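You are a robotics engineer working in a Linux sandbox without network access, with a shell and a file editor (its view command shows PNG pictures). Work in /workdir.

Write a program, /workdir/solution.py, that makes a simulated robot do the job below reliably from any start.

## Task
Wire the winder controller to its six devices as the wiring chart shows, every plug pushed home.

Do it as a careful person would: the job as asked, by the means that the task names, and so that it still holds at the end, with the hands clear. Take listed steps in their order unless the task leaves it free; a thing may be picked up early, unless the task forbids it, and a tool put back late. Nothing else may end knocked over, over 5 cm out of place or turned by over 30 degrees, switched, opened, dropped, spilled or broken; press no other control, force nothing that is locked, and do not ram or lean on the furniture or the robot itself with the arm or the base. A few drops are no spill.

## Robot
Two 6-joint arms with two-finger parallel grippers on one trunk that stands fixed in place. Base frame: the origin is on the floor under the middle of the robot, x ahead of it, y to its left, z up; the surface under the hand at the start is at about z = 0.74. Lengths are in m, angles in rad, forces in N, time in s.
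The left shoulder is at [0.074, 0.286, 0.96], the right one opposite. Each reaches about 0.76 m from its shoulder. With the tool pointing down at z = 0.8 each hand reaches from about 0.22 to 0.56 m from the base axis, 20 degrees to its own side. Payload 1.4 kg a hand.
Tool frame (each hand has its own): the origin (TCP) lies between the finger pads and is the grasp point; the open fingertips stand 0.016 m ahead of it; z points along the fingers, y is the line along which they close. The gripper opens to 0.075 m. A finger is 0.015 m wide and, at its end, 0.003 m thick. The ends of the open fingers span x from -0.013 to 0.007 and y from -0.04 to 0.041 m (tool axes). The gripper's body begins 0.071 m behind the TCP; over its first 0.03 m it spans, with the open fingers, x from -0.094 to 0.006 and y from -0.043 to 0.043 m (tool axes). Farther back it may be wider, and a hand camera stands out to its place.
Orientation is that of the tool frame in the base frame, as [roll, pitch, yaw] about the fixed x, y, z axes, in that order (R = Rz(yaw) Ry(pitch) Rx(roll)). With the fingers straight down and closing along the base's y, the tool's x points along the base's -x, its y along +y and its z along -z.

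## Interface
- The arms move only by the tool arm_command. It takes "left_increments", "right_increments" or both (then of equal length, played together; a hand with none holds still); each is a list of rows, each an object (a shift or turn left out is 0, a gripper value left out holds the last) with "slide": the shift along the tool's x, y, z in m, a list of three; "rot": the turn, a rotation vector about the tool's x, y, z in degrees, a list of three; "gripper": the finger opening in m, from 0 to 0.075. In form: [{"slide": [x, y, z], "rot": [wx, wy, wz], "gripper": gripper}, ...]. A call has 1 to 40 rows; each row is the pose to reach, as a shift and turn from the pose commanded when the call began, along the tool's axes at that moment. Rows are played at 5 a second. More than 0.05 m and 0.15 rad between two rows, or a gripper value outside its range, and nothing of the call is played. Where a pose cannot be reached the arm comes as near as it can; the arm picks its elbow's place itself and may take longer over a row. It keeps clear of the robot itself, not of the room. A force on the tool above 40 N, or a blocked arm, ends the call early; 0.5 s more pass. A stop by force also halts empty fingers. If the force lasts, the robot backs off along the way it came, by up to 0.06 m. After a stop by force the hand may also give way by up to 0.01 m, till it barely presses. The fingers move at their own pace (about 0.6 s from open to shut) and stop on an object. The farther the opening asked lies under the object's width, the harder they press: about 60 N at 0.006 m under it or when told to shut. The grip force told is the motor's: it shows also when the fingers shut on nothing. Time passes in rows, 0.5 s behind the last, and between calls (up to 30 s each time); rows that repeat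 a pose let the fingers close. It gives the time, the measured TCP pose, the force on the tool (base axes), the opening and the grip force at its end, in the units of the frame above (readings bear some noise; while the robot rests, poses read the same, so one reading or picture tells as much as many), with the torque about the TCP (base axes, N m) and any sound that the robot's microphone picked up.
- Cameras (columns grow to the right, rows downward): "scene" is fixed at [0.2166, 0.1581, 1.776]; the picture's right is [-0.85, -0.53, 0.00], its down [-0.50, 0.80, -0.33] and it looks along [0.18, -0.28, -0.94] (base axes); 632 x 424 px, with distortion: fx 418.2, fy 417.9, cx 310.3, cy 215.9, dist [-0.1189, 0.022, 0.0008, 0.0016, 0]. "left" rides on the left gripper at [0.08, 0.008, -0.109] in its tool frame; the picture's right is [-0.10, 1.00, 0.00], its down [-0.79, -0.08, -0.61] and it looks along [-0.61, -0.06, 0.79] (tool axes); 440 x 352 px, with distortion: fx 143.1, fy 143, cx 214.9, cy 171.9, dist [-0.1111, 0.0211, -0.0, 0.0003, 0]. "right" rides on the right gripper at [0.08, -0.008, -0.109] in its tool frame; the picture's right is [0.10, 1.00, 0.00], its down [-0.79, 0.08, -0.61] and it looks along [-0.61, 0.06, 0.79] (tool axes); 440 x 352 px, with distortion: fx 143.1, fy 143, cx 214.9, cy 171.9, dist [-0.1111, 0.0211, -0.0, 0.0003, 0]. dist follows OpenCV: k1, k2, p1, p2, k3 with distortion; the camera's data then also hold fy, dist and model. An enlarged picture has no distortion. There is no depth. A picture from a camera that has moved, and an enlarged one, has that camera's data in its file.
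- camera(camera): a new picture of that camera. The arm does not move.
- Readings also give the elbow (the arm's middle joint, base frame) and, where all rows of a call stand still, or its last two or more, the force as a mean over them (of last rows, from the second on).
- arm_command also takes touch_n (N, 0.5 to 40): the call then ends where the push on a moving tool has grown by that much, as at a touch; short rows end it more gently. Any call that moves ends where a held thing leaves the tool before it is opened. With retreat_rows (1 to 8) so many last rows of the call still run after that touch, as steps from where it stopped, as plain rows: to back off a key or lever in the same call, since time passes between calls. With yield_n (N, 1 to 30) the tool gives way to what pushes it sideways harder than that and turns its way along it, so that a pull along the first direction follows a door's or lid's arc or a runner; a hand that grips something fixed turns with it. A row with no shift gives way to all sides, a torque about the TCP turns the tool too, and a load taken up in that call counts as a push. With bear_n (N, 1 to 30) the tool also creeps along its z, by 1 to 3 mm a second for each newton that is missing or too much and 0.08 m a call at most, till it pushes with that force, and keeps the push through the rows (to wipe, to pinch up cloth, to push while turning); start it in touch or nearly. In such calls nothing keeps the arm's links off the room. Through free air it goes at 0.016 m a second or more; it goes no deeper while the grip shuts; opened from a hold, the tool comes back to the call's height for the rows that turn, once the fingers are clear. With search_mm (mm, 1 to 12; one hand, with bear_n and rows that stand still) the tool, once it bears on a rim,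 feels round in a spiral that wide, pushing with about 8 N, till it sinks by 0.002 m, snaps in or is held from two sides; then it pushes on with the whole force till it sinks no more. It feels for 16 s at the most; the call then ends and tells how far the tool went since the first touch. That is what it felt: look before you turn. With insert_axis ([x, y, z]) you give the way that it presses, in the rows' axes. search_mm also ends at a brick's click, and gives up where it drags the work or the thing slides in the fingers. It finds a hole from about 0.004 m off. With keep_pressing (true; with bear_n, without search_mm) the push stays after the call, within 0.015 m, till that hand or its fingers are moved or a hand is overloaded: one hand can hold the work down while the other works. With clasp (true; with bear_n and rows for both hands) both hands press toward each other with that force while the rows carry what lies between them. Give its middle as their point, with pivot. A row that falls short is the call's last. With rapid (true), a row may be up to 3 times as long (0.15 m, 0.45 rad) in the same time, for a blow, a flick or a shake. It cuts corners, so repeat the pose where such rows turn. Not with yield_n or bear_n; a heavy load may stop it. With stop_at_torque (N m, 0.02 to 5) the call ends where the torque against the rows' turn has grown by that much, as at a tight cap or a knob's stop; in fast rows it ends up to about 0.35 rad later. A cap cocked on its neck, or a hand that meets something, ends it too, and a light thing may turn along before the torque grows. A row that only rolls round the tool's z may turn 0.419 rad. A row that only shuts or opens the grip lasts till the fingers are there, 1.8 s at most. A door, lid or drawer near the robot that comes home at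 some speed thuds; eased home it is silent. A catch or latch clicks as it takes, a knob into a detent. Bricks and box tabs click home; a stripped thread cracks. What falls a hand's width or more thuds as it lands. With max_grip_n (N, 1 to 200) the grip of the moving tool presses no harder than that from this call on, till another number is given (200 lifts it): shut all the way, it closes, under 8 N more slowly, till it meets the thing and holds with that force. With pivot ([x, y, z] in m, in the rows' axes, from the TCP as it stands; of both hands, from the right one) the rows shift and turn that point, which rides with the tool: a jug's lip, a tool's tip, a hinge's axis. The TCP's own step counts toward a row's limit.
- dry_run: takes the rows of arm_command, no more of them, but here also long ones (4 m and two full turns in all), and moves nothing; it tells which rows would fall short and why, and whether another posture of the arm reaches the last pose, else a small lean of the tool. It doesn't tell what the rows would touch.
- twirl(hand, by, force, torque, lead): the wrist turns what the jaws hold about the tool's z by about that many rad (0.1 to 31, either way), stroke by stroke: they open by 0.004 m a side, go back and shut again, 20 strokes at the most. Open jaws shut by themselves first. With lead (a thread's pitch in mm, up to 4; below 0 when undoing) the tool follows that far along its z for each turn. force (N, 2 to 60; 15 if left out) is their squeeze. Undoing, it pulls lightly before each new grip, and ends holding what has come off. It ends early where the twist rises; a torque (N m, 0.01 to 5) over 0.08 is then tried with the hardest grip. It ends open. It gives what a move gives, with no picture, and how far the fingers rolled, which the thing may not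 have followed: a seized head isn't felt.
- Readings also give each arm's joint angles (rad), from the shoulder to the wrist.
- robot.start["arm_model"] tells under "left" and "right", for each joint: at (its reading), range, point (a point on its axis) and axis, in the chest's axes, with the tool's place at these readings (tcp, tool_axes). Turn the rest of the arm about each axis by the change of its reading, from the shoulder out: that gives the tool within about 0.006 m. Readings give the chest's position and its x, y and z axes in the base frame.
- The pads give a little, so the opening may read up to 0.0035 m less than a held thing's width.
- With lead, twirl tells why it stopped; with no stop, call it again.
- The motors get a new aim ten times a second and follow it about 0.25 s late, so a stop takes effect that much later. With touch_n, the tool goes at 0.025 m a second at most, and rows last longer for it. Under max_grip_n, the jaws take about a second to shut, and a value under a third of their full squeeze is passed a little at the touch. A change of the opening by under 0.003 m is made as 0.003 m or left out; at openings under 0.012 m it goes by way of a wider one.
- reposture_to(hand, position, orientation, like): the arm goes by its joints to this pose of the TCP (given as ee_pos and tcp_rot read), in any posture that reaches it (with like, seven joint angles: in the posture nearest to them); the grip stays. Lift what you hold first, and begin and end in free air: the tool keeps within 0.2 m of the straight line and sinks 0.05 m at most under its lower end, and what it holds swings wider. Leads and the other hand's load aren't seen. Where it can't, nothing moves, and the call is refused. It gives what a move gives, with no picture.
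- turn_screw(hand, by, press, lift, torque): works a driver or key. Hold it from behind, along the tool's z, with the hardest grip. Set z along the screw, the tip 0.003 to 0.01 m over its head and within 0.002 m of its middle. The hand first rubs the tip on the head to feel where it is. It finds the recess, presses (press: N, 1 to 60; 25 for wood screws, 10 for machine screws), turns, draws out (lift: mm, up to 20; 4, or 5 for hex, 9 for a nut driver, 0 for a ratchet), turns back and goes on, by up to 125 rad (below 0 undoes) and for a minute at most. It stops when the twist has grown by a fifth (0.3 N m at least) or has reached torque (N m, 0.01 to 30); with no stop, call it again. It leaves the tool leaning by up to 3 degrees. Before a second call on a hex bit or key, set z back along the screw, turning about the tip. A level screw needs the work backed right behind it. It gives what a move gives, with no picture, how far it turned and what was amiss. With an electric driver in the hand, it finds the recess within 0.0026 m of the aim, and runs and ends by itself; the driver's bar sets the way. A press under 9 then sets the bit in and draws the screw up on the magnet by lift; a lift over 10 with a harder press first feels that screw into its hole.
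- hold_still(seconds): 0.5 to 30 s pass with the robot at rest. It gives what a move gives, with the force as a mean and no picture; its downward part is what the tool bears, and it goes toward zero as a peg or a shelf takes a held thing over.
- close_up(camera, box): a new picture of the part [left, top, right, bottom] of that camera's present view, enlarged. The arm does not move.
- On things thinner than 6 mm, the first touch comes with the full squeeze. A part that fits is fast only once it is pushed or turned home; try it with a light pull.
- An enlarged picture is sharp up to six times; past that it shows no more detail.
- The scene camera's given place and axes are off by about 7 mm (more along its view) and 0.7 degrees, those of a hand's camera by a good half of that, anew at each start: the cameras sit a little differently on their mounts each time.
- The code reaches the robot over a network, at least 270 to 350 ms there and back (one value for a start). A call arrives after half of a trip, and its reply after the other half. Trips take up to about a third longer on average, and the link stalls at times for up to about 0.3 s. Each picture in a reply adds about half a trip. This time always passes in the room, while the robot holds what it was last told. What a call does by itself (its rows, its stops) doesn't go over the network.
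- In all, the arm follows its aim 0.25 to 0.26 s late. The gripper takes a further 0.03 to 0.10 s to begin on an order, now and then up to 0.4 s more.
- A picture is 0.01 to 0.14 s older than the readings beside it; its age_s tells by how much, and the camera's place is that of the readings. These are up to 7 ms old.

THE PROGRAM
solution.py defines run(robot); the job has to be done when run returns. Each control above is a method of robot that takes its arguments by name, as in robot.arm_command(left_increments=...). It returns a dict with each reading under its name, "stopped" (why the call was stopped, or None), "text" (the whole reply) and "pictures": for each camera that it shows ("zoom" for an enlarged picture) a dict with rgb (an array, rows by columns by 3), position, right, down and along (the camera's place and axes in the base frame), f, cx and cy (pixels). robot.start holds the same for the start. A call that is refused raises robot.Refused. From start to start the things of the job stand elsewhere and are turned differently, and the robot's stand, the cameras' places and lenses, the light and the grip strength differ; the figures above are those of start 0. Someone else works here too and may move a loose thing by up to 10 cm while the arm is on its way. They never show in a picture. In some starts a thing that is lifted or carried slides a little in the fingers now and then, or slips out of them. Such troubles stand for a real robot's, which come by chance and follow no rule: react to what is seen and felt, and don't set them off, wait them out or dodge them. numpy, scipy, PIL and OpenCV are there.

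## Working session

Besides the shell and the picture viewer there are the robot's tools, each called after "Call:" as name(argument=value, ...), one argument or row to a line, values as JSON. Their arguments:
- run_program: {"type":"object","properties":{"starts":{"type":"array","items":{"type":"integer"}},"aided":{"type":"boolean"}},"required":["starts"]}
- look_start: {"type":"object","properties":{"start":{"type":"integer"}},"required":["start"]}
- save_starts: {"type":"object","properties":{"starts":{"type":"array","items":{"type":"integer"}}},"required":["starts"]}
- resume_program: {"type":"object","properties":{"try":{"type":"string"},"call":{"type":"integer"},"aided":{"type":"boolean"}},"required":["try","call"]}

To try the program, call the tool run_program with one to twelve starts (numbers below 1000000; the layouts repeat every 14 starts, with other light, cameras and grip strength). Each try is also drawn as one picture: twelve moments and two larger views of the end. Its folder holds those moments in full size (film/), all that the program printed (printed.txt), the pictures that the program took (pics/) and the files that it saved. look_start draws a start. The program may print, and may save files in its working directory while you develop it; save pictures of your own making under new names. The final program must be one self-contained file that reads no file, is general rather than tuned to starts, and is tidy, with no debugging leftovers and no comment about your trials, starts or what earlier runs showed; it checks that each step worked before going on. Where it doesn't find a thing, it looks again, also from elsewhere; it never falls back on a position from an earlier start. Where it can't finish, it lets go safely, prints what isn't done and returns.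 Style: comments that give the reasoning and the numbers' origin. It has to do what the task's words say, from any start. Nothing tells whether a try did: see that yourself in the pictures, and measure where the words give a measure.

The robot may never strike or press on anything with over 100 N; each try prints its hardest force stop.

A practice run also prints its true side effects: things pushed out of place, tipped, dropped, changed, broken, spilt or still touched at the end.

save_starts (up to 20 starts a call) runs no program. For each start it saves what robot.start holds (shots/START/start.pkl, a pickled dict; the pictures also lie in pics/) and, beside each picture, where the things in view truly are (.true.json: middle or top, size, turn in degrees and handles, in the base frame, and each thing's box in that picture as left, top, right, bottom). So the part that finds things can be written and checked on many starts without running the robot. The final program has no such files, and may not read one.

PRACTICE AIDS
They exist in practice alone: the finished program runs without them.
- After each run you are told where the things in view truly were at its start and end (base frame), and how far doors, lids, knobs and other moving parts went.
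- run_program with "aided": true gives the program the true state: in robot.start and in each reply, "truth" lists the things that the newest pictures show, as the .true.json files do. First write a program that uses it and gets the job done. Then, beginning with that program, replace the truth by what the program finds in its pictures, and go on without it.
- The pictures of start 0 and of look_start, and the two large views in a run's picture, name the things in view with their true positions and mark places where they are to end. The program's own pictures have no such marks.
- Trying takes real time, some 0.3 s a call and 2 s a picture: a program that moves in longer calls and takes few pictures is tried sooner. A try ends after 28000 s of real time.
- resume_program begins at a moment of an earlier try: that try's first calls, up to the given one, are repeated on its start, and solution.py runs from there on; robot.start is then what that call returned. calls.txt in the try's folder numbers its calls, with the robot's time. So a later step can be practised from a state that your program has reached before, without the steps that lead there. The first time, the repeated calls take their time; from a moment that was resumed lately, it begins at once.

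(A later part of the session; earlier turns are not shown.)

View /workdir/v/m.png

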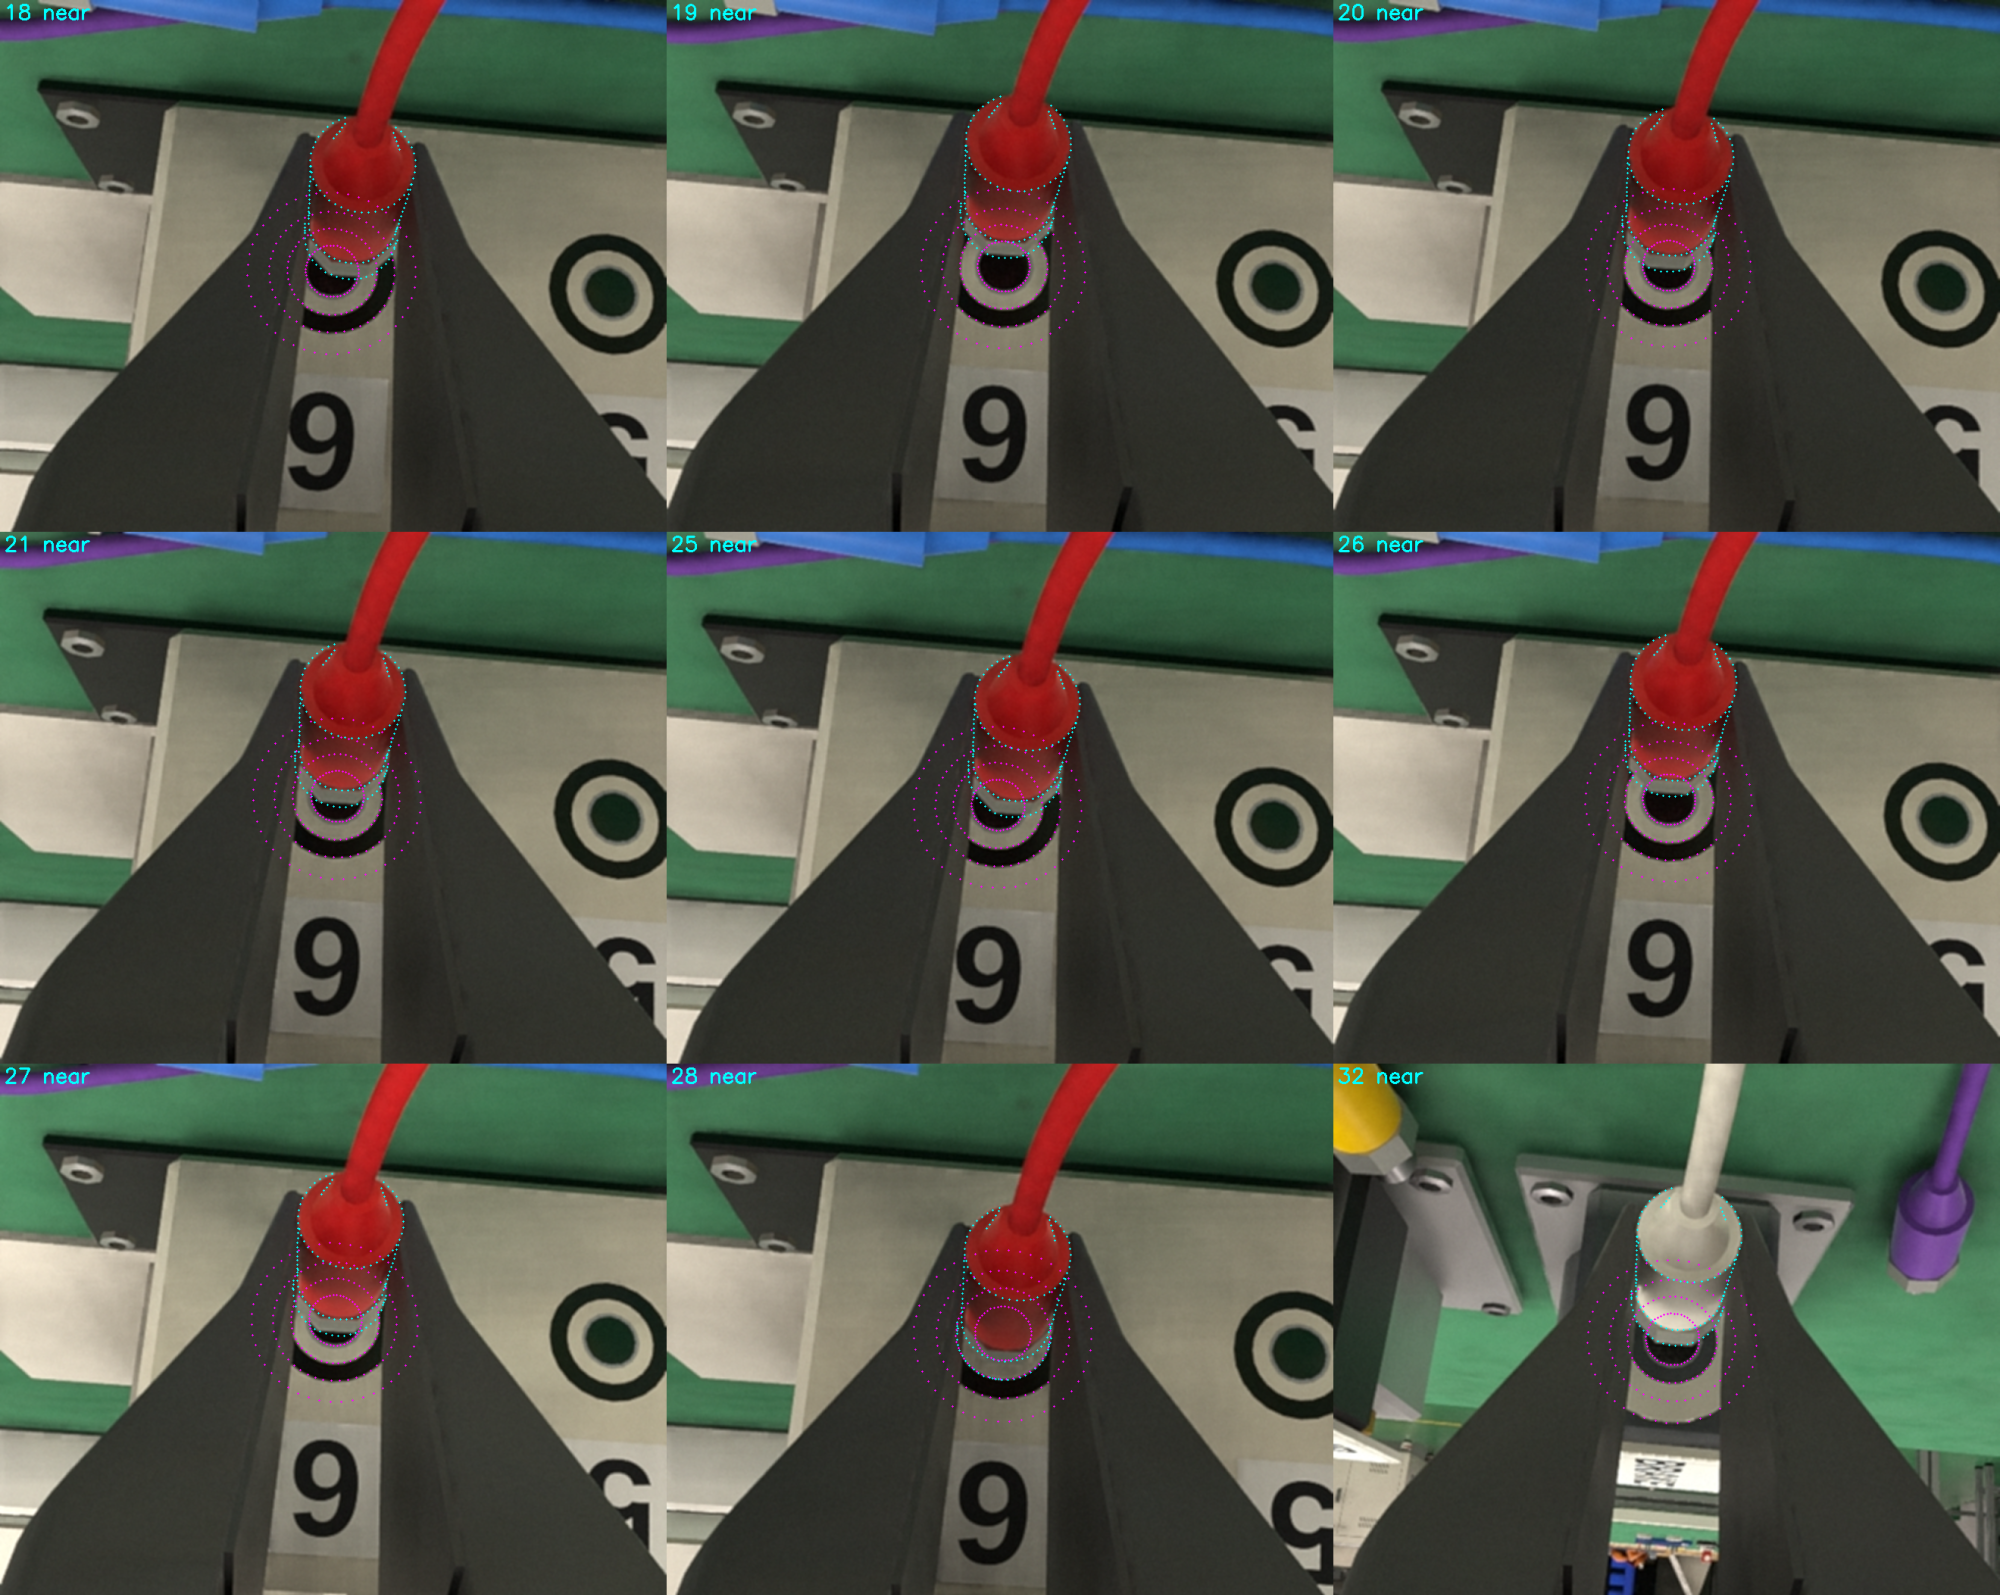

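```bash
cd /workdir; ls; wc -l src/*.py dev/*.py; cat src/10_base.py src/20_arm.py
```

```text
dev
pics
runs
shots
solution.py
src
src_v1
src_v2
start0
v
   237 src/10_base.py
   196 src/20_arm.py
    96 src/30_rings.py
   101 src/35_cell.py
   214 src/40_plugs.py
    69 src/45_cords.py
   163 src/50_space.py
   202 src/60_bench.py
   189 src/70_hands.py
   240 src/80_job.py
    10 dev/calls.py
    13 dev/ck.py
    23 dev/devrun.py
    16 dev/draw.py
     9 dev/exp.py
    22 dev/exp_head.py
    85 dev/lib0.py
  1707 dev/main.py
     8 dev/mont.py
    13 dev/old.py
    18 dev/rec.py
    54 dev/rings0.py
    27 dev/showv.py
    23 dev/t1.py
    35 dev/t10.py
    18 dev/t11.py
    15 dev/t12.py
     9 dev/t13.py
    26 dev/t14.py
    34 dev/t15.py
    24 dev/t16.py
    21 dev/t17.py
    18 dev/t18.py
    25 dev/t19.py
    10 dev/t2.py
    20 dev/t20.py
    35 dev/t21.py
    23 dev/t22.py
    17 dev/t23.py
    21 dev/t24.py
    27 dev/t25.py
    11 dev/t26.py
    51 dev/t3.py
    11 dev/t30.py
    17 dev/t31.py
    27 dev/t32.py
    11 dev/t33.py
    18 dev/t34.py
     9 dev/t4.py
    28 dev/t5.py
    14 dev/t6.py
    13 dev/t7.py
    50 dev/t8.py
    10 dev/t9.py
    14 dev/truth.py
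  4397 total
import itertools
import math
from collections import Counter, namedtuple

import cv2
import numpy as np
from scipy.ndimage import map_coordinates
from scipy.optimize import linear_sum_assignment
from scipy.sparse.csgraph import dijkstra, minimum_spanning_tree
from scipy.spatial.distance import cdist
from scipy.spatial.transform import Rotation

rad = math.radians
AHEAD, ACROSS, UP = np.eye(3)

# ---- Sizes of the parts (m), measured in enlarged pictures -------------------------------
BENCH_Z = 0.74
SOCKET_Z = 0.782                                   # all sockets are level, 42 mm over the bench
# The three rows of sockets: how many, how far apart, and the radius of the ring printed round each.
ROW_COUNT = {"controller": 6, "left": 3, "right": 3}
ROW_PITCH = {"controller": 0.06, "left": 0.09, "right": 0.09}
RING_RADIUS = {"controller": 0.0132, "left": 0.0177, "right": 0.0177}
# A plug along its axis, from its middle: cone, coloured barrel, nut, pin.
TAIL, BARREL_REAR, BARREL_FRONT, NUT_FRONT, PIN_TIP = -0.028, -0.018, 0.008, 0.016, 0.028
CORD_RADIUS, CONE_RADII, BARREL_RADIUS, NUT_RADIUS, PIN_RADIUS = 0.0022, (0.0035, 0.006), 0.008, 0.0087, 0.0049
LEAD_SPAN = 0.466                                  # between the middles of a taut lead's plugs
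LYING_Z = BENCH_Z + 0.0083                         # axis of a plug that lies on its nut's flat
# Sections of a finger in the tool frame: z, front x, rear x, thickness.
FINGER = np.array([[16, -6, 4, 3], [4, -15, 6, 5], [-10, -28, 7, 9], [-35, -51, 7, 25], [-50, -80, 7, 33],
                   [-62, -94, 7, 38]]) / 1000
APEX_SPREAD = 0.0034                               # the fingers' apexes are this much farther apart than the opening
FULL_OPEN = 0.075


class Trouble(Exception):
    """A step did not work; the message says which."""


# ---- Geometry: these work on single vectors and 4 x 4 poses, and on arrays of them -----------
def norm(v):
    return np.linalg.norm(v, axis=-1)


def unit(v):
    return v / norm(v)[..., None]


def dot(a, b):
    return (a * b).sum(-1)


def apply(rotation, v):
    return (rotation @ np.asarray(v)[..., None])[..., 0]


def turn(axis, angle=1.0):
    """Rotation matrix for a turn about the axis by its length times the angle."""
    vector = np.asarray(angle, float)[..., None] * axis
    return Rotation.from_rotvec(vector.reshape(-1, 3)).as_matrix().reshape(*vector.shape, 3)


def turn_vector(matrix):
    return Rotation.from_matrix(matrix).as_rotvec()


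def wrap(angle):
    return (angle + math.pi) % (2 * math.pi) - math.pi


def level(heading):
    return np.stack([np.cos(heading), np.sin(heading), np.zeros_like(heading)], -1)


def flat(v):
    return v * [1, 1, 0]


def heading_of(v):
    return np.arctan2(v[..., 1], v[..., 0])


def angle_about(axis, a, b):
    """The turn about the axis that brings a in line with b."""
    return np.arctan2(dot(axis, np.cross(a, b)), dot(a, b) - dot(a, axis) * dot(b, axis))


def pose(rotation, position):
    t = np.zeros(np.broadcast_shapes(np.shape(rotation)[:-2], np.shape(position)[:-1]) + (4, 4))
    t[..., :3, :3], t[..., :3, 3], t[..., 3, 3] = rotation, position, 1
    return t


def inverse(t):
    back = np.swapaxes(t[..., :3, :3], -1, -2)
    return pose(back, -apply(back, t[..., :3, 3]))


def carry(t, points):
    return apply(t[..., :3, :3], points) + t[..., :3, 3]


def shifted(t, shift):
    return pose(t[..., :3, :3], t[..., :3, 3] + shift)


def between(a, b, share):
    rotation = turn(turn_vector(b[:3, :3] @ a[:3, :3].T), share) @ a[:3, :3]
    return pose(rotation, a[:3, 3] + np.multiply.outer(share, b[:3, 3] - a[:3, 3]))


def gap(a, b):
    """Distance and angle between two poses."""
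    return norm(a[:3, 3] - b[:3, 3]), norm(turn_vector(a[:3, :3] @ b[:3, :3].T))


def frame(middle, axis):
    """The frame of a plug or socket: x along its axis, y level."""
    across = unit(np.cross(UP, axis))
    return pose(np.stack([axis, across, np.cross(axis, across)], -1), middle)


def tool_axes(heading, tilt):
    """Fingers down and tilted forward along the heading, the camera behind them."""
    return turn(UP, heading) @ turn(ACROSS, math.pi - np.asarray(tilt))


def fit_numbers(misfits, numbers, rounds=8):
    """Gauss-Newton on misfits that are 1 at their usual size; those beyond 2 count less and less."""
    for k in range(rounds):
        now = misfits(numbers)
        slopes = np.column_stack([misfits(numbers + 1e-6 * change) - now for change in np.eye(len(numbers))]) / 1e-6
        weight = (1 + (now / 2) ** 2) ** (-0.5 if k else 0.0)
        numbers = numbers - np.linalg.solve((slopes.T * weight) @ slopes + np.eye(len(numbers)), (slopes.T * weight) @ now)
    return numbers


class Chain:
    """An arm's kinematics: a base turn, three parallel pitch joints and two wrist joints that cross."""
    JOINTS = [0, 1, 3, 4, 5, 6]                    # the third of the seven readings is a dummy

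    def __init__(self, start, side):
        model = start["arm_model"][side]
        chest = pose(np.array(start["chest axes"]).T, start["chest position"])
        self.zero, self.limits, point, axis = (np.array(model[key])[self.JOINTS]
                                               for key in ("at", "range", "point", "axis"))
        self.point, self.axis = carry(chest, point), unit(apply(chest[:3, :3], axis))
        self.tool = chest @ pose(Rotation.from_matrix(np.array(model["tool_axes"]).T).as_matrix(), model["tcp"])
        self.wrist = self.point[4] + self.axis[4] * dot(self.point[5] - self.point[4], self.axis[4])
        self.wrist_in_tool = carry(inverse(self.tool), self.wrist)

    def forward(self, joints):
        rotations = turn(self.axis, joints - self.zero)
        links = pose(rotations, self.point - apply(rotations, self.point))
        tool = self.tool
        for k in range(5, -1, -1):
            tool = links[..., k, :, :] @ tool
        return tool

    def levers(self, joints):
        """How far (m) the hand's weight, 0.1 m up the gripper, hangs out from each joint's axis."""
        heights = carry(self.forward(joints[..., None, :] + 1e-4 * np.eye(7, 6)), [-0.04, 0.0, -0.1])[..., 2]
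        return (heights[..., :6] - heights[..., 6:]) / 1e-4

    def solve(self, tool):
        """Joint angles for a tool pose, and the elbow's bend (below 0: out of reach)."""
        axis, point, pitch = self.axis, self.point, self.axis[1]
        wrist = carry(tool, self.wrist_in_tool)
        base = angle_about(axis[0], self.wrist - point[0], wrist - point[0])
        undo = turn(axis[0], -base)
        rest = undo @ tool[..., :3, :3] @ self.tool[:3, :3].T
        # The wrist's swing alone takes the last axis out of the arm's plane.
        swing = np.arcsin(np.clip(dot(pitch, rest @ axis[5]), -1, 1)) - math.asin(pitch @ axis[5])
        swing = swing * np.sign(np.linalg.det([pitch, axis[4], axis[5]]))
        swung = turn(axis[4], swing)
        total = angle_about(pitch, swung @ axis[5], rest @ axis[5])
        pitched = turn(pitch, total)
        spin = angle_about(axis[5], axis[4], np.swapaxes(pitched @ swung, -1, -2) @ rest @ axis[4])
        # Upper arm and forearm make a triangle with the line from the shoulder to the fourth joint.
        line = apply(undo, wrist - point[0]) + point[0] - pitched @ (self.wrist - point[3]) - point[1]
        upper, fore = point[2] - point[1], point[3] - point[2]
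        cosine = (dot(line, line) - upper @ upper - fore @ fore) / (2 * norm(upper) * norm(fore))
        bend = np.arccos(np.clip(cosine, -1, 1))
        elbow = bend - angle_about(pitch, upper, fore)
        shoulder = angle_about(pitch, upper + turn(pitch, elbow) @ fore, line)
        joints = self.zero + np.stack([base, shoulder, elbow, wrap(total - shoulder - elbow), swing, spin], -1)
        joints[..., 5] = wrap(joints[..., 5])
        return joints, np.where(cosine < 1, bend, 1 - cosine)


class View:
    """A picture, with the camera's pose (axes: right, down, along) in the base frame."""

    def __init__(self, picture):
        self.rgb = picture["rgb"].astype(np.float32)
        self.f = picture["f"]
        self.centre = np.array([picture["cx"], picture["cy"]])
        self.dist = np.array(picture.get("dist", np.zeros(5)), float)
        axes = np.column_stack([picture[key] for key in ("right", "down", "along")])
        self.camera = pose(Rotation.from_matrix(axes).as_matrix(), picture["position"])

    @property
    def eye(self):
        return self.camera[:3, 3]

    def project(self, points):
        local = (np.asarray(points) - self.eye) @ self.camera[:3, :3]
        slope = local[..., :2] / np.maximum(local[..., 2:], 1e-3)
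        square = (slope ** 2).sum(-1, keepdims=True)
        return self.centre + self.f * slope * (1 + self.dist[0] * square + self.dist[1] * square ** 2)

    def rays(self, pixels):
        """Lines of sight in the camera's own axes (for enlarged pictures, which have no distortion)."""
        slope = (np.asarray(pixels, float) - self.centre) / self.f
        return unit(np.concatenate([slope, np.ones_like(slope[..., :1])], -1))

    def on_level(self, pixels, height):
        rays = self.rays(pixels) @ self.camera[:3, :3].T
        return self.eye + rays * (height - self.eye[2]) / np.minimum(rays[..., 2:], -1e-3)

    def inside(self, pixels, margin=0):
        size = np.array(self.rgb.shape[1::-1])
        return ((pixels >= margin) & (pixels <= size - 1 - margin)).all(-1)

    def pixel_size(self, point):
        """Off the camera's axis things are drawn larger, by the cosine one way and by its square the other."""
        sight = point - self.eye
        return norm(sight) * np.abs(unit(sight) @ self.camera[:3, 2]) ** 1.5 / self.f


def sample(image, pixels):
    """Bilinear values of a grey or colour image."""
    where = [pixels[..., 1], pixels[..., 0]]
    if image.ndim == 2:
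        return map_coordinates(image, where, order=1, mode="nearest")
    return np.stack([sample(image[..., k], pixels) for k in range(image.shape[2])], -1)


# ---- The arms ----------------------------------------------------------------------------
# How far (rad) friction lets each motor trail its command, from slow strokes to and fro.
JOINT_LAG = np.array([0.004, 0.013, 0.010, 0.008, 0.008, 0.008])
# The joints' stiffness (N m a rad): the torque told in a push, over how far each then trails its command.
STIFFNESS = np.array([80, 80, 80, 15, 10, 10])
# How far a joint trails its motor, from pictures of the same pose; gravity takes up the play of the others.
GEAR_PLAY = np.array([0.0025, 0.0005, 0.0, 0.0, 0.0015, 0.001])
# What the readings miss, with its usual size and spread: each joint's offset (rad) and sag (rad per m of lever),
# then the turn (rad) and shift (m) of the shoulder's seat, and of the camera's.
USUAL_ERROR = np.r_[np.zeros(6), 0, 0.028, 0.025, 0.08, 0.08, 0, 0, -0.02, 0, np.zeros(9)]
ERROR_SPREAD = np.r_[0.01, 0.012, 0.02, 0.04, 0.04, 0.06, 1e-3, 0.015, 0.03, 0.035, 0.08, 1e-3,
                     0.007, 0.007, 1e-3, [0.005] * 3, [0.005] * 3, [0.004] * 3]


def finger_sections(opening):
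    """Corners of the fingers' sections in the tool frame: finger, section, corner, xyz."""
    return np.array([[[[x, side * (opening / 2 + y), z] for x in (front, rear) for y in (0, thick)]
                      for z, front, rear, thick in FINGER] for side in (1, -1)])


def finger_apexes(opening):
    """The corners of the two fingertips that the hand camera sees."""
    return np.array([[FINGER[0, 2], side * (opening + APEX_SPREAD) / 2, FINGER[0, 0]] for side in (1, -1)])


class Arm:
    """One arm. Poses given to it and by it are true ones: the readings with the calibration applied."""

    def __init__(self, robot, side):
        self.robot, self.side = robot, side
        self.sign = 1 if side == "left" else -1
        self.chain = Chain(robot.start, side)
        self.note(robot.start)
        self.take_error(USUAL_ERROR)
        self.lens = View(robot.start["pictures"][side])
        self.mount = inverse(self.reading) @ self.lens.camera
        self.command = self.reading.copy()         # rows count from the commanded pose, so it is tracked
        self.going = np.zeros(6)                   # which way each joint moved last, -1 to 1
        # Raised beside the trunk, the hand is out of the other's way.
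        self.rest = pose(tool_axes(self.sign * rad(30), 0.0), [0.25, self.sign * 0.46, 1.0])
        # Each call costs nearly a second, so rows (command, opening) wait till a reading or a picture is needed.
        self.waiting, self.aim = [], None
        self.parked, self.heard = False, ""

    def take_error(self, error):
        self.error, self.offsets, self.sag = error, error[:6], error[6:12]
        shoulder = self.chain.point[0]
        self.base_error = pose(turn(error[12:15]), shoulder - turn(error[12:15]) @ shoulder + error[15:18])
        self.mount_error = pose(turn(error[18:21]), error[21:])

    def note(self, reply):
        side = self.side
        self.reply = reply
        self.reading = pose(Rotation.from_euler("xyz", reply[side + "_tcp_rot"]).as_matrix(), reply[side + "_ee_pos"])
        self.joints = np.array(reply[side + "_joint angles"])[Chain.JOINTS]
        self.force = np.array(reply[side + "_wrist_force"])
        self.width = reply[side + "_gripper_width"]

    def nudge(self, joints, change):
        """What a small change of the joint angles does to a pose in the base frame."""
        return self.chain.forward(joints + change) @ inverse(self.chain.forward(joints))

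    def corrected(self, stated, joints, going, levers):
        return self.base_error @ self.nudge(joints, self.offsets - GEAR_PLAY * going - self.sag * levers) @ stated

    @property
    def tool(self):
        return self.corrected(self.reading, self.joints, self.going, self.chain.levers(self.joints))

    @property
    def camera_in_tool(self):
        return self.mount @ self.mount_error

    def solve(self, tool):
        """The motors' angles for a true pose."""
        joints = self.chain.solve(inverse(self.base_error) @ tool)[0] - self.offsets
        return joints + self.sag * self.chain.levers(joints + self.sag * self.chain.levers(joints))

    def reached(self, joints):
        """The true pose for the motors' angles."""
        return self.base_error @ self.chain.forward(joints + self.offsets - self.sag * self.chain.levers(joints))

    def room(self, tool):
        """How far (rad) the tightest joint is from its limit at a true pose; below 0: no reach."""
        joints, bend = self.chain.solve(inverse(self.base_error) @ tool)
        low, high = self.chain.limits.T + self.offsets
        # An elbow that is nearly straight cannot push along the arm, so it counts as a limit too.
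        return np.minimum(np.minimum(joints - low, high - joints).min(-1), bend - 0.25)

    def winding(self, joints, point, force):
        """How far the motors must aim past these angles for a point of the tool to push with a force.

        A command that merely lies beyond the touch would tip the soft wrist by half a degree a newton.
        """
        places = carry(self.chain.forward(joints[..., None, :] + 1e-5 * np.eye(7, 6)), point)
        return dot(places[..., :6, :] - places[..., 6:, :], force[..., None, :]) / 1e-5 / STIFFNESS

    @property
    def end(self):
        """Where the hand will be once the waiting rows are played."""
        return self.reached(self.aim) if self.waiting else self.tool

    @property
    def last_command(self):
        return self.waiting[-1][0] if self.waiting else self.command

    def path(self, tools, step, by_joints=False):
        """The motors' angles, a row each, through true poses on straight lines or by the joints."""
        rows = []
        for start, goal in zip([self.end, *tools], tools):
            distance, angle = gap(start, goal)
            count = max(1, math.ceil(max(distance / step, angle / 0.125)))
            rows.append(np.linspace(self.solve(start), self.solve(goal), count + 1)[1:] if by_joints
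                        else self.solve(between(start, goal, np.arange(1, count + 1) / count)))
        return np.concatenate(rows)

    def add(self, path, opening=None, winding=0.0):
        """Adds a path to the waiting rows, leading each joint by its friction's lag and its play."""
        self.parked, self.aim = False, self.solve(self.end)
        for aim, more in zip(path, np.broadcast_to(winding, path.shape)):
            # A joint that is to move by 3 mrad or more must be led by the whole lag.
            self.going, self.aim = np.clip(self.going + (aim - self.aim) / 0.0015, -1, 1), aim
            command = self.chain.forward(np.clip(aim + self.going * (JOINT_LAG + GEAR_PLAY) + more, *self.chain.limits.T))
            distance, angle = gap(self.last_command, command)
            count = max(1, math.ceil(max(distance / 0.049, angle / 0.147)))       # a row may be 0.05 m and 0.15 rad
            self.waiting += [(row, opening) for row in between(self.last_command, command, np.arange(1, count + 1) / count)]

    def follow(self, tools, opening=None, step=0.03):
        self.add(self.path(tools, step), opening)

    def grip(self, opening):
        """A row that only works the fingers lasts till they are there."""
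        self.aim = self.solve(self.end)
        self.waiting.append((self.last_command, opening))

    def play(self):
        """Plays the waiting rows, 40 to a call; tells whether all of them were played."""
        waiting, self.waiting, self.heard = self.waiting, [], ""
        for first in range(0, len(waiting), 40):
            rows = []
            for command, opening in waiting[first:first + 40]:
                step = inverse(self.command) @ command
                rows.append({"slide": step[:3, 3].tolist(), "rot": np.degrees(turn_vector(step[:3, :3])).tolist(),
                             **({} if opening is None else {"gripper": opening})})
            self.note(self.robot.arm_command(**{self.side + "_increments": rows}))
            self.command = command
            self.heard += str(self.reply.get("heard", ""))
            if self.reply["stopped"]:              # the robot then takes the measured pose as its command
                self.going, self.command = np.zeros(6), self.reading.copy()
                return False
        return True

    def arrive(self):
        """Plays rows that end in free air. There the command is the reading plus the lag, which keeps its track true."""
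        if self.waiting:
            if not self.play():
                raise Trouble(f"the {self.side} hand was stopped on its way: {self.reply['stopped']}")
            self.command = between(self.command, self.nudge(self.joints, self.going * JOINT_LAG) @ self.reading, 0.5)

    def look(self, point, zoom):
        """An enlarged picture round a point given in the base frame."""
        self.arrive()
        self.lens.camera = self.tool @ self.camera_in_tool
        size = np.array(self.lens.rgb.shape[1::-1], float)
        half = size / zoom / 2
        middle = np.clip(self.lens.project(point), half, size - half)
        reply = self.robot.close_up(camera=self.side, box=[float(v) for v in (*(middle - half), *(middle + half))])
        view = View(reply["pictures"]["zoom"])
        view.arm, view.width = self, self.width
        view.state = view.camera, self.joints, self.going, self.chain.levers(self.joints)
        self.place(view)
        return view

    def place(self, view):
        """Gives a view of this arm the camera's and the tool's true poses, by the present calibration."""
        view.camera = self.corrected(*view.state) @ self.mount_error
        view.tool = view.camera @ inverse(self.camera_in_tool)

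    def viewpoint(self, point, heading, slant, distance, most=60):
        """A tool pose that has the point in the part of the picture that the fingers leave free.

        The camera looks at it along the heading, slanted from the vertical. The free part reaches from
        19 degrees behind the fingers' direction to 33 ahead of it. Other headings and slants are tried in turn.
        """
        options = [(abs(swing) + abs(more) + abs(ahead - 12) / 2, swing, more, ahead)
                   for swing in range(-60, 61, 15) for more in (-10, 0, 10, 20) for ahead in (2, 12, 20) if abs(swing) <= most]
        for _, swing, more, ahead in sorted(options):
            way, angle = heading + rad(swing), slant + rad(more)
            eye = point + distance * (math.cos(angle) * UP - math.sin(angle) * level(way))
            axes = tool_axes(way, angle - rad(ahead))
            tool = pose(axes, eye - axes @ self.mount[:3, 3])
            if self.room(tool) > 0.1 and tool[2, 3] > BENCH_Z + 0.125:
                return tool
        return None
```

```bash
cd /workdir; cat src/70_hands.py
```

```text
# ---- Handling a lead -----------------------------------------------------------------------
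PIN_LENGTH = PIN_TIP - NUT_FRONT
PLUG_WIDTH = 0.0135, 0.0165                        # the 16 mm barrel reads 15; a cord caught beside it adds 2.5
CORD_WIDTH = 0.001, 0.0055                         # the pads give, so the 4.4 mm cord reads less
IN_HAND_SPREAD = np.array([0.004, 0.0007, 0.002, 0.1, 0.03])     # flat pads leave a plug free in their plane only
TWISTS = np.radians([0, 6, 12, 6, 0, -6, -12, -6, 0, 6, 0, 0])


class Push:
    """A held plug on its way into a socket. Depths are those of the pin's tip inside the face."""

    def __init__(self, arm, socket, held, roll):
        self.arm, self.socket, self.held, self.roll = arm, socket, held, roll

    def tool_at(self, depth, twist=0.0):
        return seat(self.socket) @ back_by(PIN_LENGTH - np.asarray(depth)) @ rolled(self.roll + twist) @ inverse(self.held)

    @property
    def depth(self):
        """As the motors read it, which is too deep by 0.4 mm for each newton of push."""
        return carry(inverse(self.socket) @ self.arm.tool @ self.held, PIN_TIP * AHEAD)[0]

    def press(self, tools, forces):
        """Goes through the poses, bearing along the socket with these forces."""
        path = self.arm.solve(np.asarray(tools))
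        self.arm.add(path, winding=self.arm.winding(path, self.held[:3, 3], np.outer(forces, self.socket[:3, 0])))
        lag = gap(self.arm.last_command, self.arm.end)[0]
        done = self.arm.play()
        P = inverse(self.socket) @ self.arm.tool @ self.held @ rolled(-self.roll)
        print(f"  press {forces[-1]:.0f}: lag {lag:.3f} tip", np.round(carry(P, PIN_TIP * AHEAD) * 1000, 1), "rot", np.round(np.degrees(turn_vector(P[:3, :3])), 1), "F", np.round(self.arm.force @ self.socket[:3, :3], 1), "M", np.round(np.array(self.arm.reply[self.arm.side + "_torque"]) @ self.socket[:3, :3], 2), self.arm.heard, (self.arm.reply["stopped"] or "")[:60])
        return done

    def twisting(self, depth):
        """Poses that twist the plug to and fro, as far as the joints allow."""
        free = TWISTS[self.arm.room(self.tool_at(depth, TWISTS)) > 0.02]
        return self.tool_at(depth, np.clip(TWISTS, free.min(initial=0), free.max(initial=0)))

    def feel(self, radius):
        """A spiral out and back in, bearing lightly on the face, lets the pin drop into the hole."""
        count = round(radius / 0.000125)
        turns = np.arange(count) * 2 * math.pi / 7
        radii = radius * np.interp(np.arange(count), [-1, 0.75 * count, count - 1], [0, 1, 0])
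        circling = radii[:, None] * np.column_stack([0 * turns, np.cos(turns), np.sin(turns)])
        spiral = shifted(self.tool_at(0.005), apply(self.socket[:3, :3], circling))
        self.press([*self.tool_at([-0.003, 0.001]), *spiral, *self.tool_at([0.008] * 2)], [0, 1.5, *[3] * count, 8, 8])

    def drive(self):
        """Pushes ever harder till the plug snaps in; tells whether it is home.

        The least cant jams the pin against any push the arm can give, and twisting frees it.
        """
        for forces in ((13, 21), (20, 26), (25, 31)):
            done = self.press(self.twisting(PIN_LENGTH), np.linspace(*forces, len(TWISTS)))
            if "snap" in self.arm.heard:
                return True
            if not done:
                break
        # A stopped call tells no sound, so a light pull decides: only a plug that is home stays in.
        self.press(self.twisting(0.008), [-4.0] * len(TWISTS))
        return self.depth > 0.007


class Hands(Bench):
    """Taking, laying and plugging in. Each of these checks itself, and raises Trouble if it didn't work."""

    def pinch(self, arm, tool, grasp, narrow, widths):
        """Goes down to a grasp's pose and shuts the fingers."""
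        # The fingers narrow while their tips are still above any cord that lies alongside, so as not to catch it.
        above = shifted(tool, max(0.0, grasp.depth - 0.001) * UP)
        arm.follow([shifted(tool, HOVER / 2), above, above], grasp.opening, step=0.01)
        arm.play()
        short = arm.tool[2, 3] - above[2, 3]
        if short < 0.005:
            arm.grip(narrow)
            arm.follow([shifted(tool, -0.001 * UP)] * 3)
            arm.grip(0.0)
            arm.play()
        print("  down", np.round((arm.tool - tool)[:3, 3] * 1000, 1), f"short {short * 1000:.1f} width {arm.width * 1000:.1f}")
        if not widths[0] < arm.width < widths[1]:
            DEBUG(arm.look(tool[:3, 3], 3.5), "bad grip")
            self.let_go(arm, UP)
            raise Trouble("the fingers were held up" if short >= 0.005 else "the fingers shut on the wrong thing")

    def take_plug(self, arm, colour, plug, grasp):
        """Picks a plug up and gives its frame in the tool's."""
        self.travel(arm, shifted(plug @ grasp.take, HOVER), 0.045)
        view = arm.look(plug[:3, 3], 3.5)
        self.note_plugs(view)
        DEBUG(view, "hover", plug=(view.plugs[colour] or [plug])[0])
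        near = [other for other in view.plugs[colour] if alike(plug, other)]
        if not near:
            raise Trouble(f"the {colour} plug is no longer where it was seen")
        print("  plug", np.round(near[0][:3, 3] * 1000, 1), "moved", np.round((near[0] - plug)[:3, 3] * 1000, 1))
        self.pinch(arm, near[0] @ grasp.take, grasp, 2 * BARREL_RADIUS + 0.002, PLUG_WIDTH)
        arm.follow([shifted(arm.end, HOVER)], step=0.02)
        self.lying[colour] = [other for other in self.lying[colour] if other is not near[0]]
        return inverse(grasp.hold)

    def take_cord(self, arm, colour, stretch, grasp):
        """Picks a cord up at a straight stretch."""
        self.travel(arm, shifted(stretch @ grasp.take, HOVER), 0.045)
        view = arm.look(stretch[:3, 3], 2.5)
        DEBUG(view, "cord", plug=stretch)
        seen = straight_stretch(cord_points(view, colour, self.hidden(view)), stretch[:3, 3])
        if seen is None or abs(seen[:3, 0] @ stretch[:3, 0]) < 0.9:
            raise Trouble(f"the {colour} cord is no longer where it was seen")
        self.pinch(arm, shifted(stretch, seen[:3, 3] - stretch[:3, 3]) @ grasp.take, grasp, 0.013, CORD_WIDTH)
        arm.follow([shifted(arm.end, HOVER)], step=0.02)

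    def held_plug(self, arm, colour, held, point):
        """Looks how the plug lies in the fingers: its frame in the tool's, and the view."""
        view = arm.look(point, 4)
        self.check_hold(arm, PLUG_WIDTH)
        expected = view.tool @ held
        plug, share = fit_plug(view, expected, expected, IN_HAND_SPREAD)
        if share < 0.75:                           # it has slid or tipped between the pads, farther than a fit reaches
            slides = np.array(list(itertools.product(np.arange(-0.016, 0.0161, 0.002), [0], np.arange(-0.008, 0.0081, 0.002))))
            plugs = (expected @ pose(turn(ACROSS, np.radians(np.arange(-36, 37, 6)))[:, None], slides)).reshape(-1, 4, 4)
            masks_of(view)
            starts = plugs[np.argsort(-plug_likeness(view, colour, plugs))[:24:3]]
            plug, share = max([(plug, share), *(fit_plug(view, start, start, IN_HAND_SPREAD) for start in starts)], key=lambda fit: fit[1])
        moved = inverse(expected) @ plug
        print("  in hand", np.round(moved[:3, 3] * 1000, 1), np.round(np.degrees(turn_vector(moved[:3, :3])), 1), f"{share:.2f}", arm.width)
        return inverse(view.tool) @ plug, view

    @staticmethod
    def check_hold(arm, widths):
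        if arm.width < widths[0]:
            raise Trouble("the lead slipped out of the fingers")

    @staticmethod
    def let_go(arm, way):
        """Opens the fingers with no load on them, and draws the hand back."""
        arm.follow([arm.end] * 2)
        arm.grip(0.028)
        arm.follow([shifted(arm.end, 0.045 * way)], step=0.02)

    def put_down(self, arm, held, plug, tether=None):
        """Lays the held plug on the bench and lets go of it."""
        tool = plug @ inverse(held)
        self.travel(arm, shifted(tool, HOVER), held=held, tether=tether)
        arm.follow([shifted(tool, 0.002 * UP)], step=0.015)
        self.let_go(arm, UP)
        arm.arrive()

    def lay(self, arm, length, spot, end, held=None, tether=None):
        """Draws the lead out from under other cords by lifting it till it hangs, and lays it down on top of them.

        The plug at that length from the hand lands on the spot; the hand ends at the end pose.
        """
        here, away = arm.end, flat(end[:3, 3] - spot)
        if length > 0.3:
            first, top = (hoisted(arm, over, length) for over in (here[:3, 3], spot))
        else:
            first, top = (pose(tool[:3, :3], flat(over) + (BENCH_Z + 0.05 + length) * UP)
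                          for tool, over in ((here, here[:3, 3]), (end, spot)))
        # A hand that sinks as fast as it moves off leaves the lead straight, and neither drags nor pushes its plug.
        sunk = min(0.6 * length, norm(away))
        share = min(1.0, (sunk + 0.05) / (top[2, 3] - end[2, 3]))
        halfway = pose(between(top, end, share)[:3, :3], flat(spot) + sunk * unit(away) + (BENCH_Z + length - sunk) * UP)
        for tool, step in ((first, 0.04), (top, 0.025), (shifted(top, -0.045 * UP), 0.015), (halfway, 0.035), (end, 0.035)):
            if tool is end or (arm.room(tool) > 0.03 and not (tether and norm(tool[:3, 3] - tether[0]) > tether[1])):
                self.travel(arm, tool, held=held, tether=tether, step=step)
            else:
                print("  lay: pose left out", np.round(tool[:3, 3], 3), arm.room(tool))

    def insert(self, arm, colour, name, held, tether):
        """Pushes the held plug home and lets go of it."""
        push = Push(arm, self.socket(name), held, push_cost(arm, self.socket(name), inverse(held), self.fixed())[1])
        self.travel(arm, push.tool_at(PIN_LENGTH - LEAD_IN), held=held, tether=tether)
        # Bearing with 8 N, the tip reads up to 5 mm deep on the rim, and over 6 mm in the hole.
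        for radius, in_hole in ((0.003, 0.005), (0.004, 0.004), (0.003, 0.003), (0.0045, 0.003)):
            arm.follow([push.tool_at(-0.008)], step=0.0125)
            push.held, view = self.held_plug(arm, colour, push.held, push.socket[:3, 3])
            plug = view.tool @ push.held
            seen, score = fit_socket(view, name[0], push.socket, finger_mask(view) | hull_mask(view, plug_solids(plug), 1))
            print("  socket", np.round((inverse(push.socket) @ seen)[:3, 3] * 1000, 1), f"{score:.2f}", "depth", round(push.depth * 1000, 1))
            DEBUG(view, "near", plug=plug, socket=seen)
            if score > 0.7:
                push.socket = seen
            if push_cost(arm, push.socket, inverse(push.held), self.fixed(), push.roll)[0] > 50:
                raise Trouble(f"the {colour} plug cannot be pushed home as it is held")
            push.feel(radius)
            if "snap" in arm.heard or (push.depth > in_hole and push.drive()):
                self.seated[name] = colour
                arm.follow([push.tool_at(PIN_LENGTH)])
                return self.let_go(arm, -arm.end[:3, 2])
        arm.follow([push.tool_at(-0.02)], step=0.01)
        raise Trouble(f"the {colour} plug did not go home")
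```

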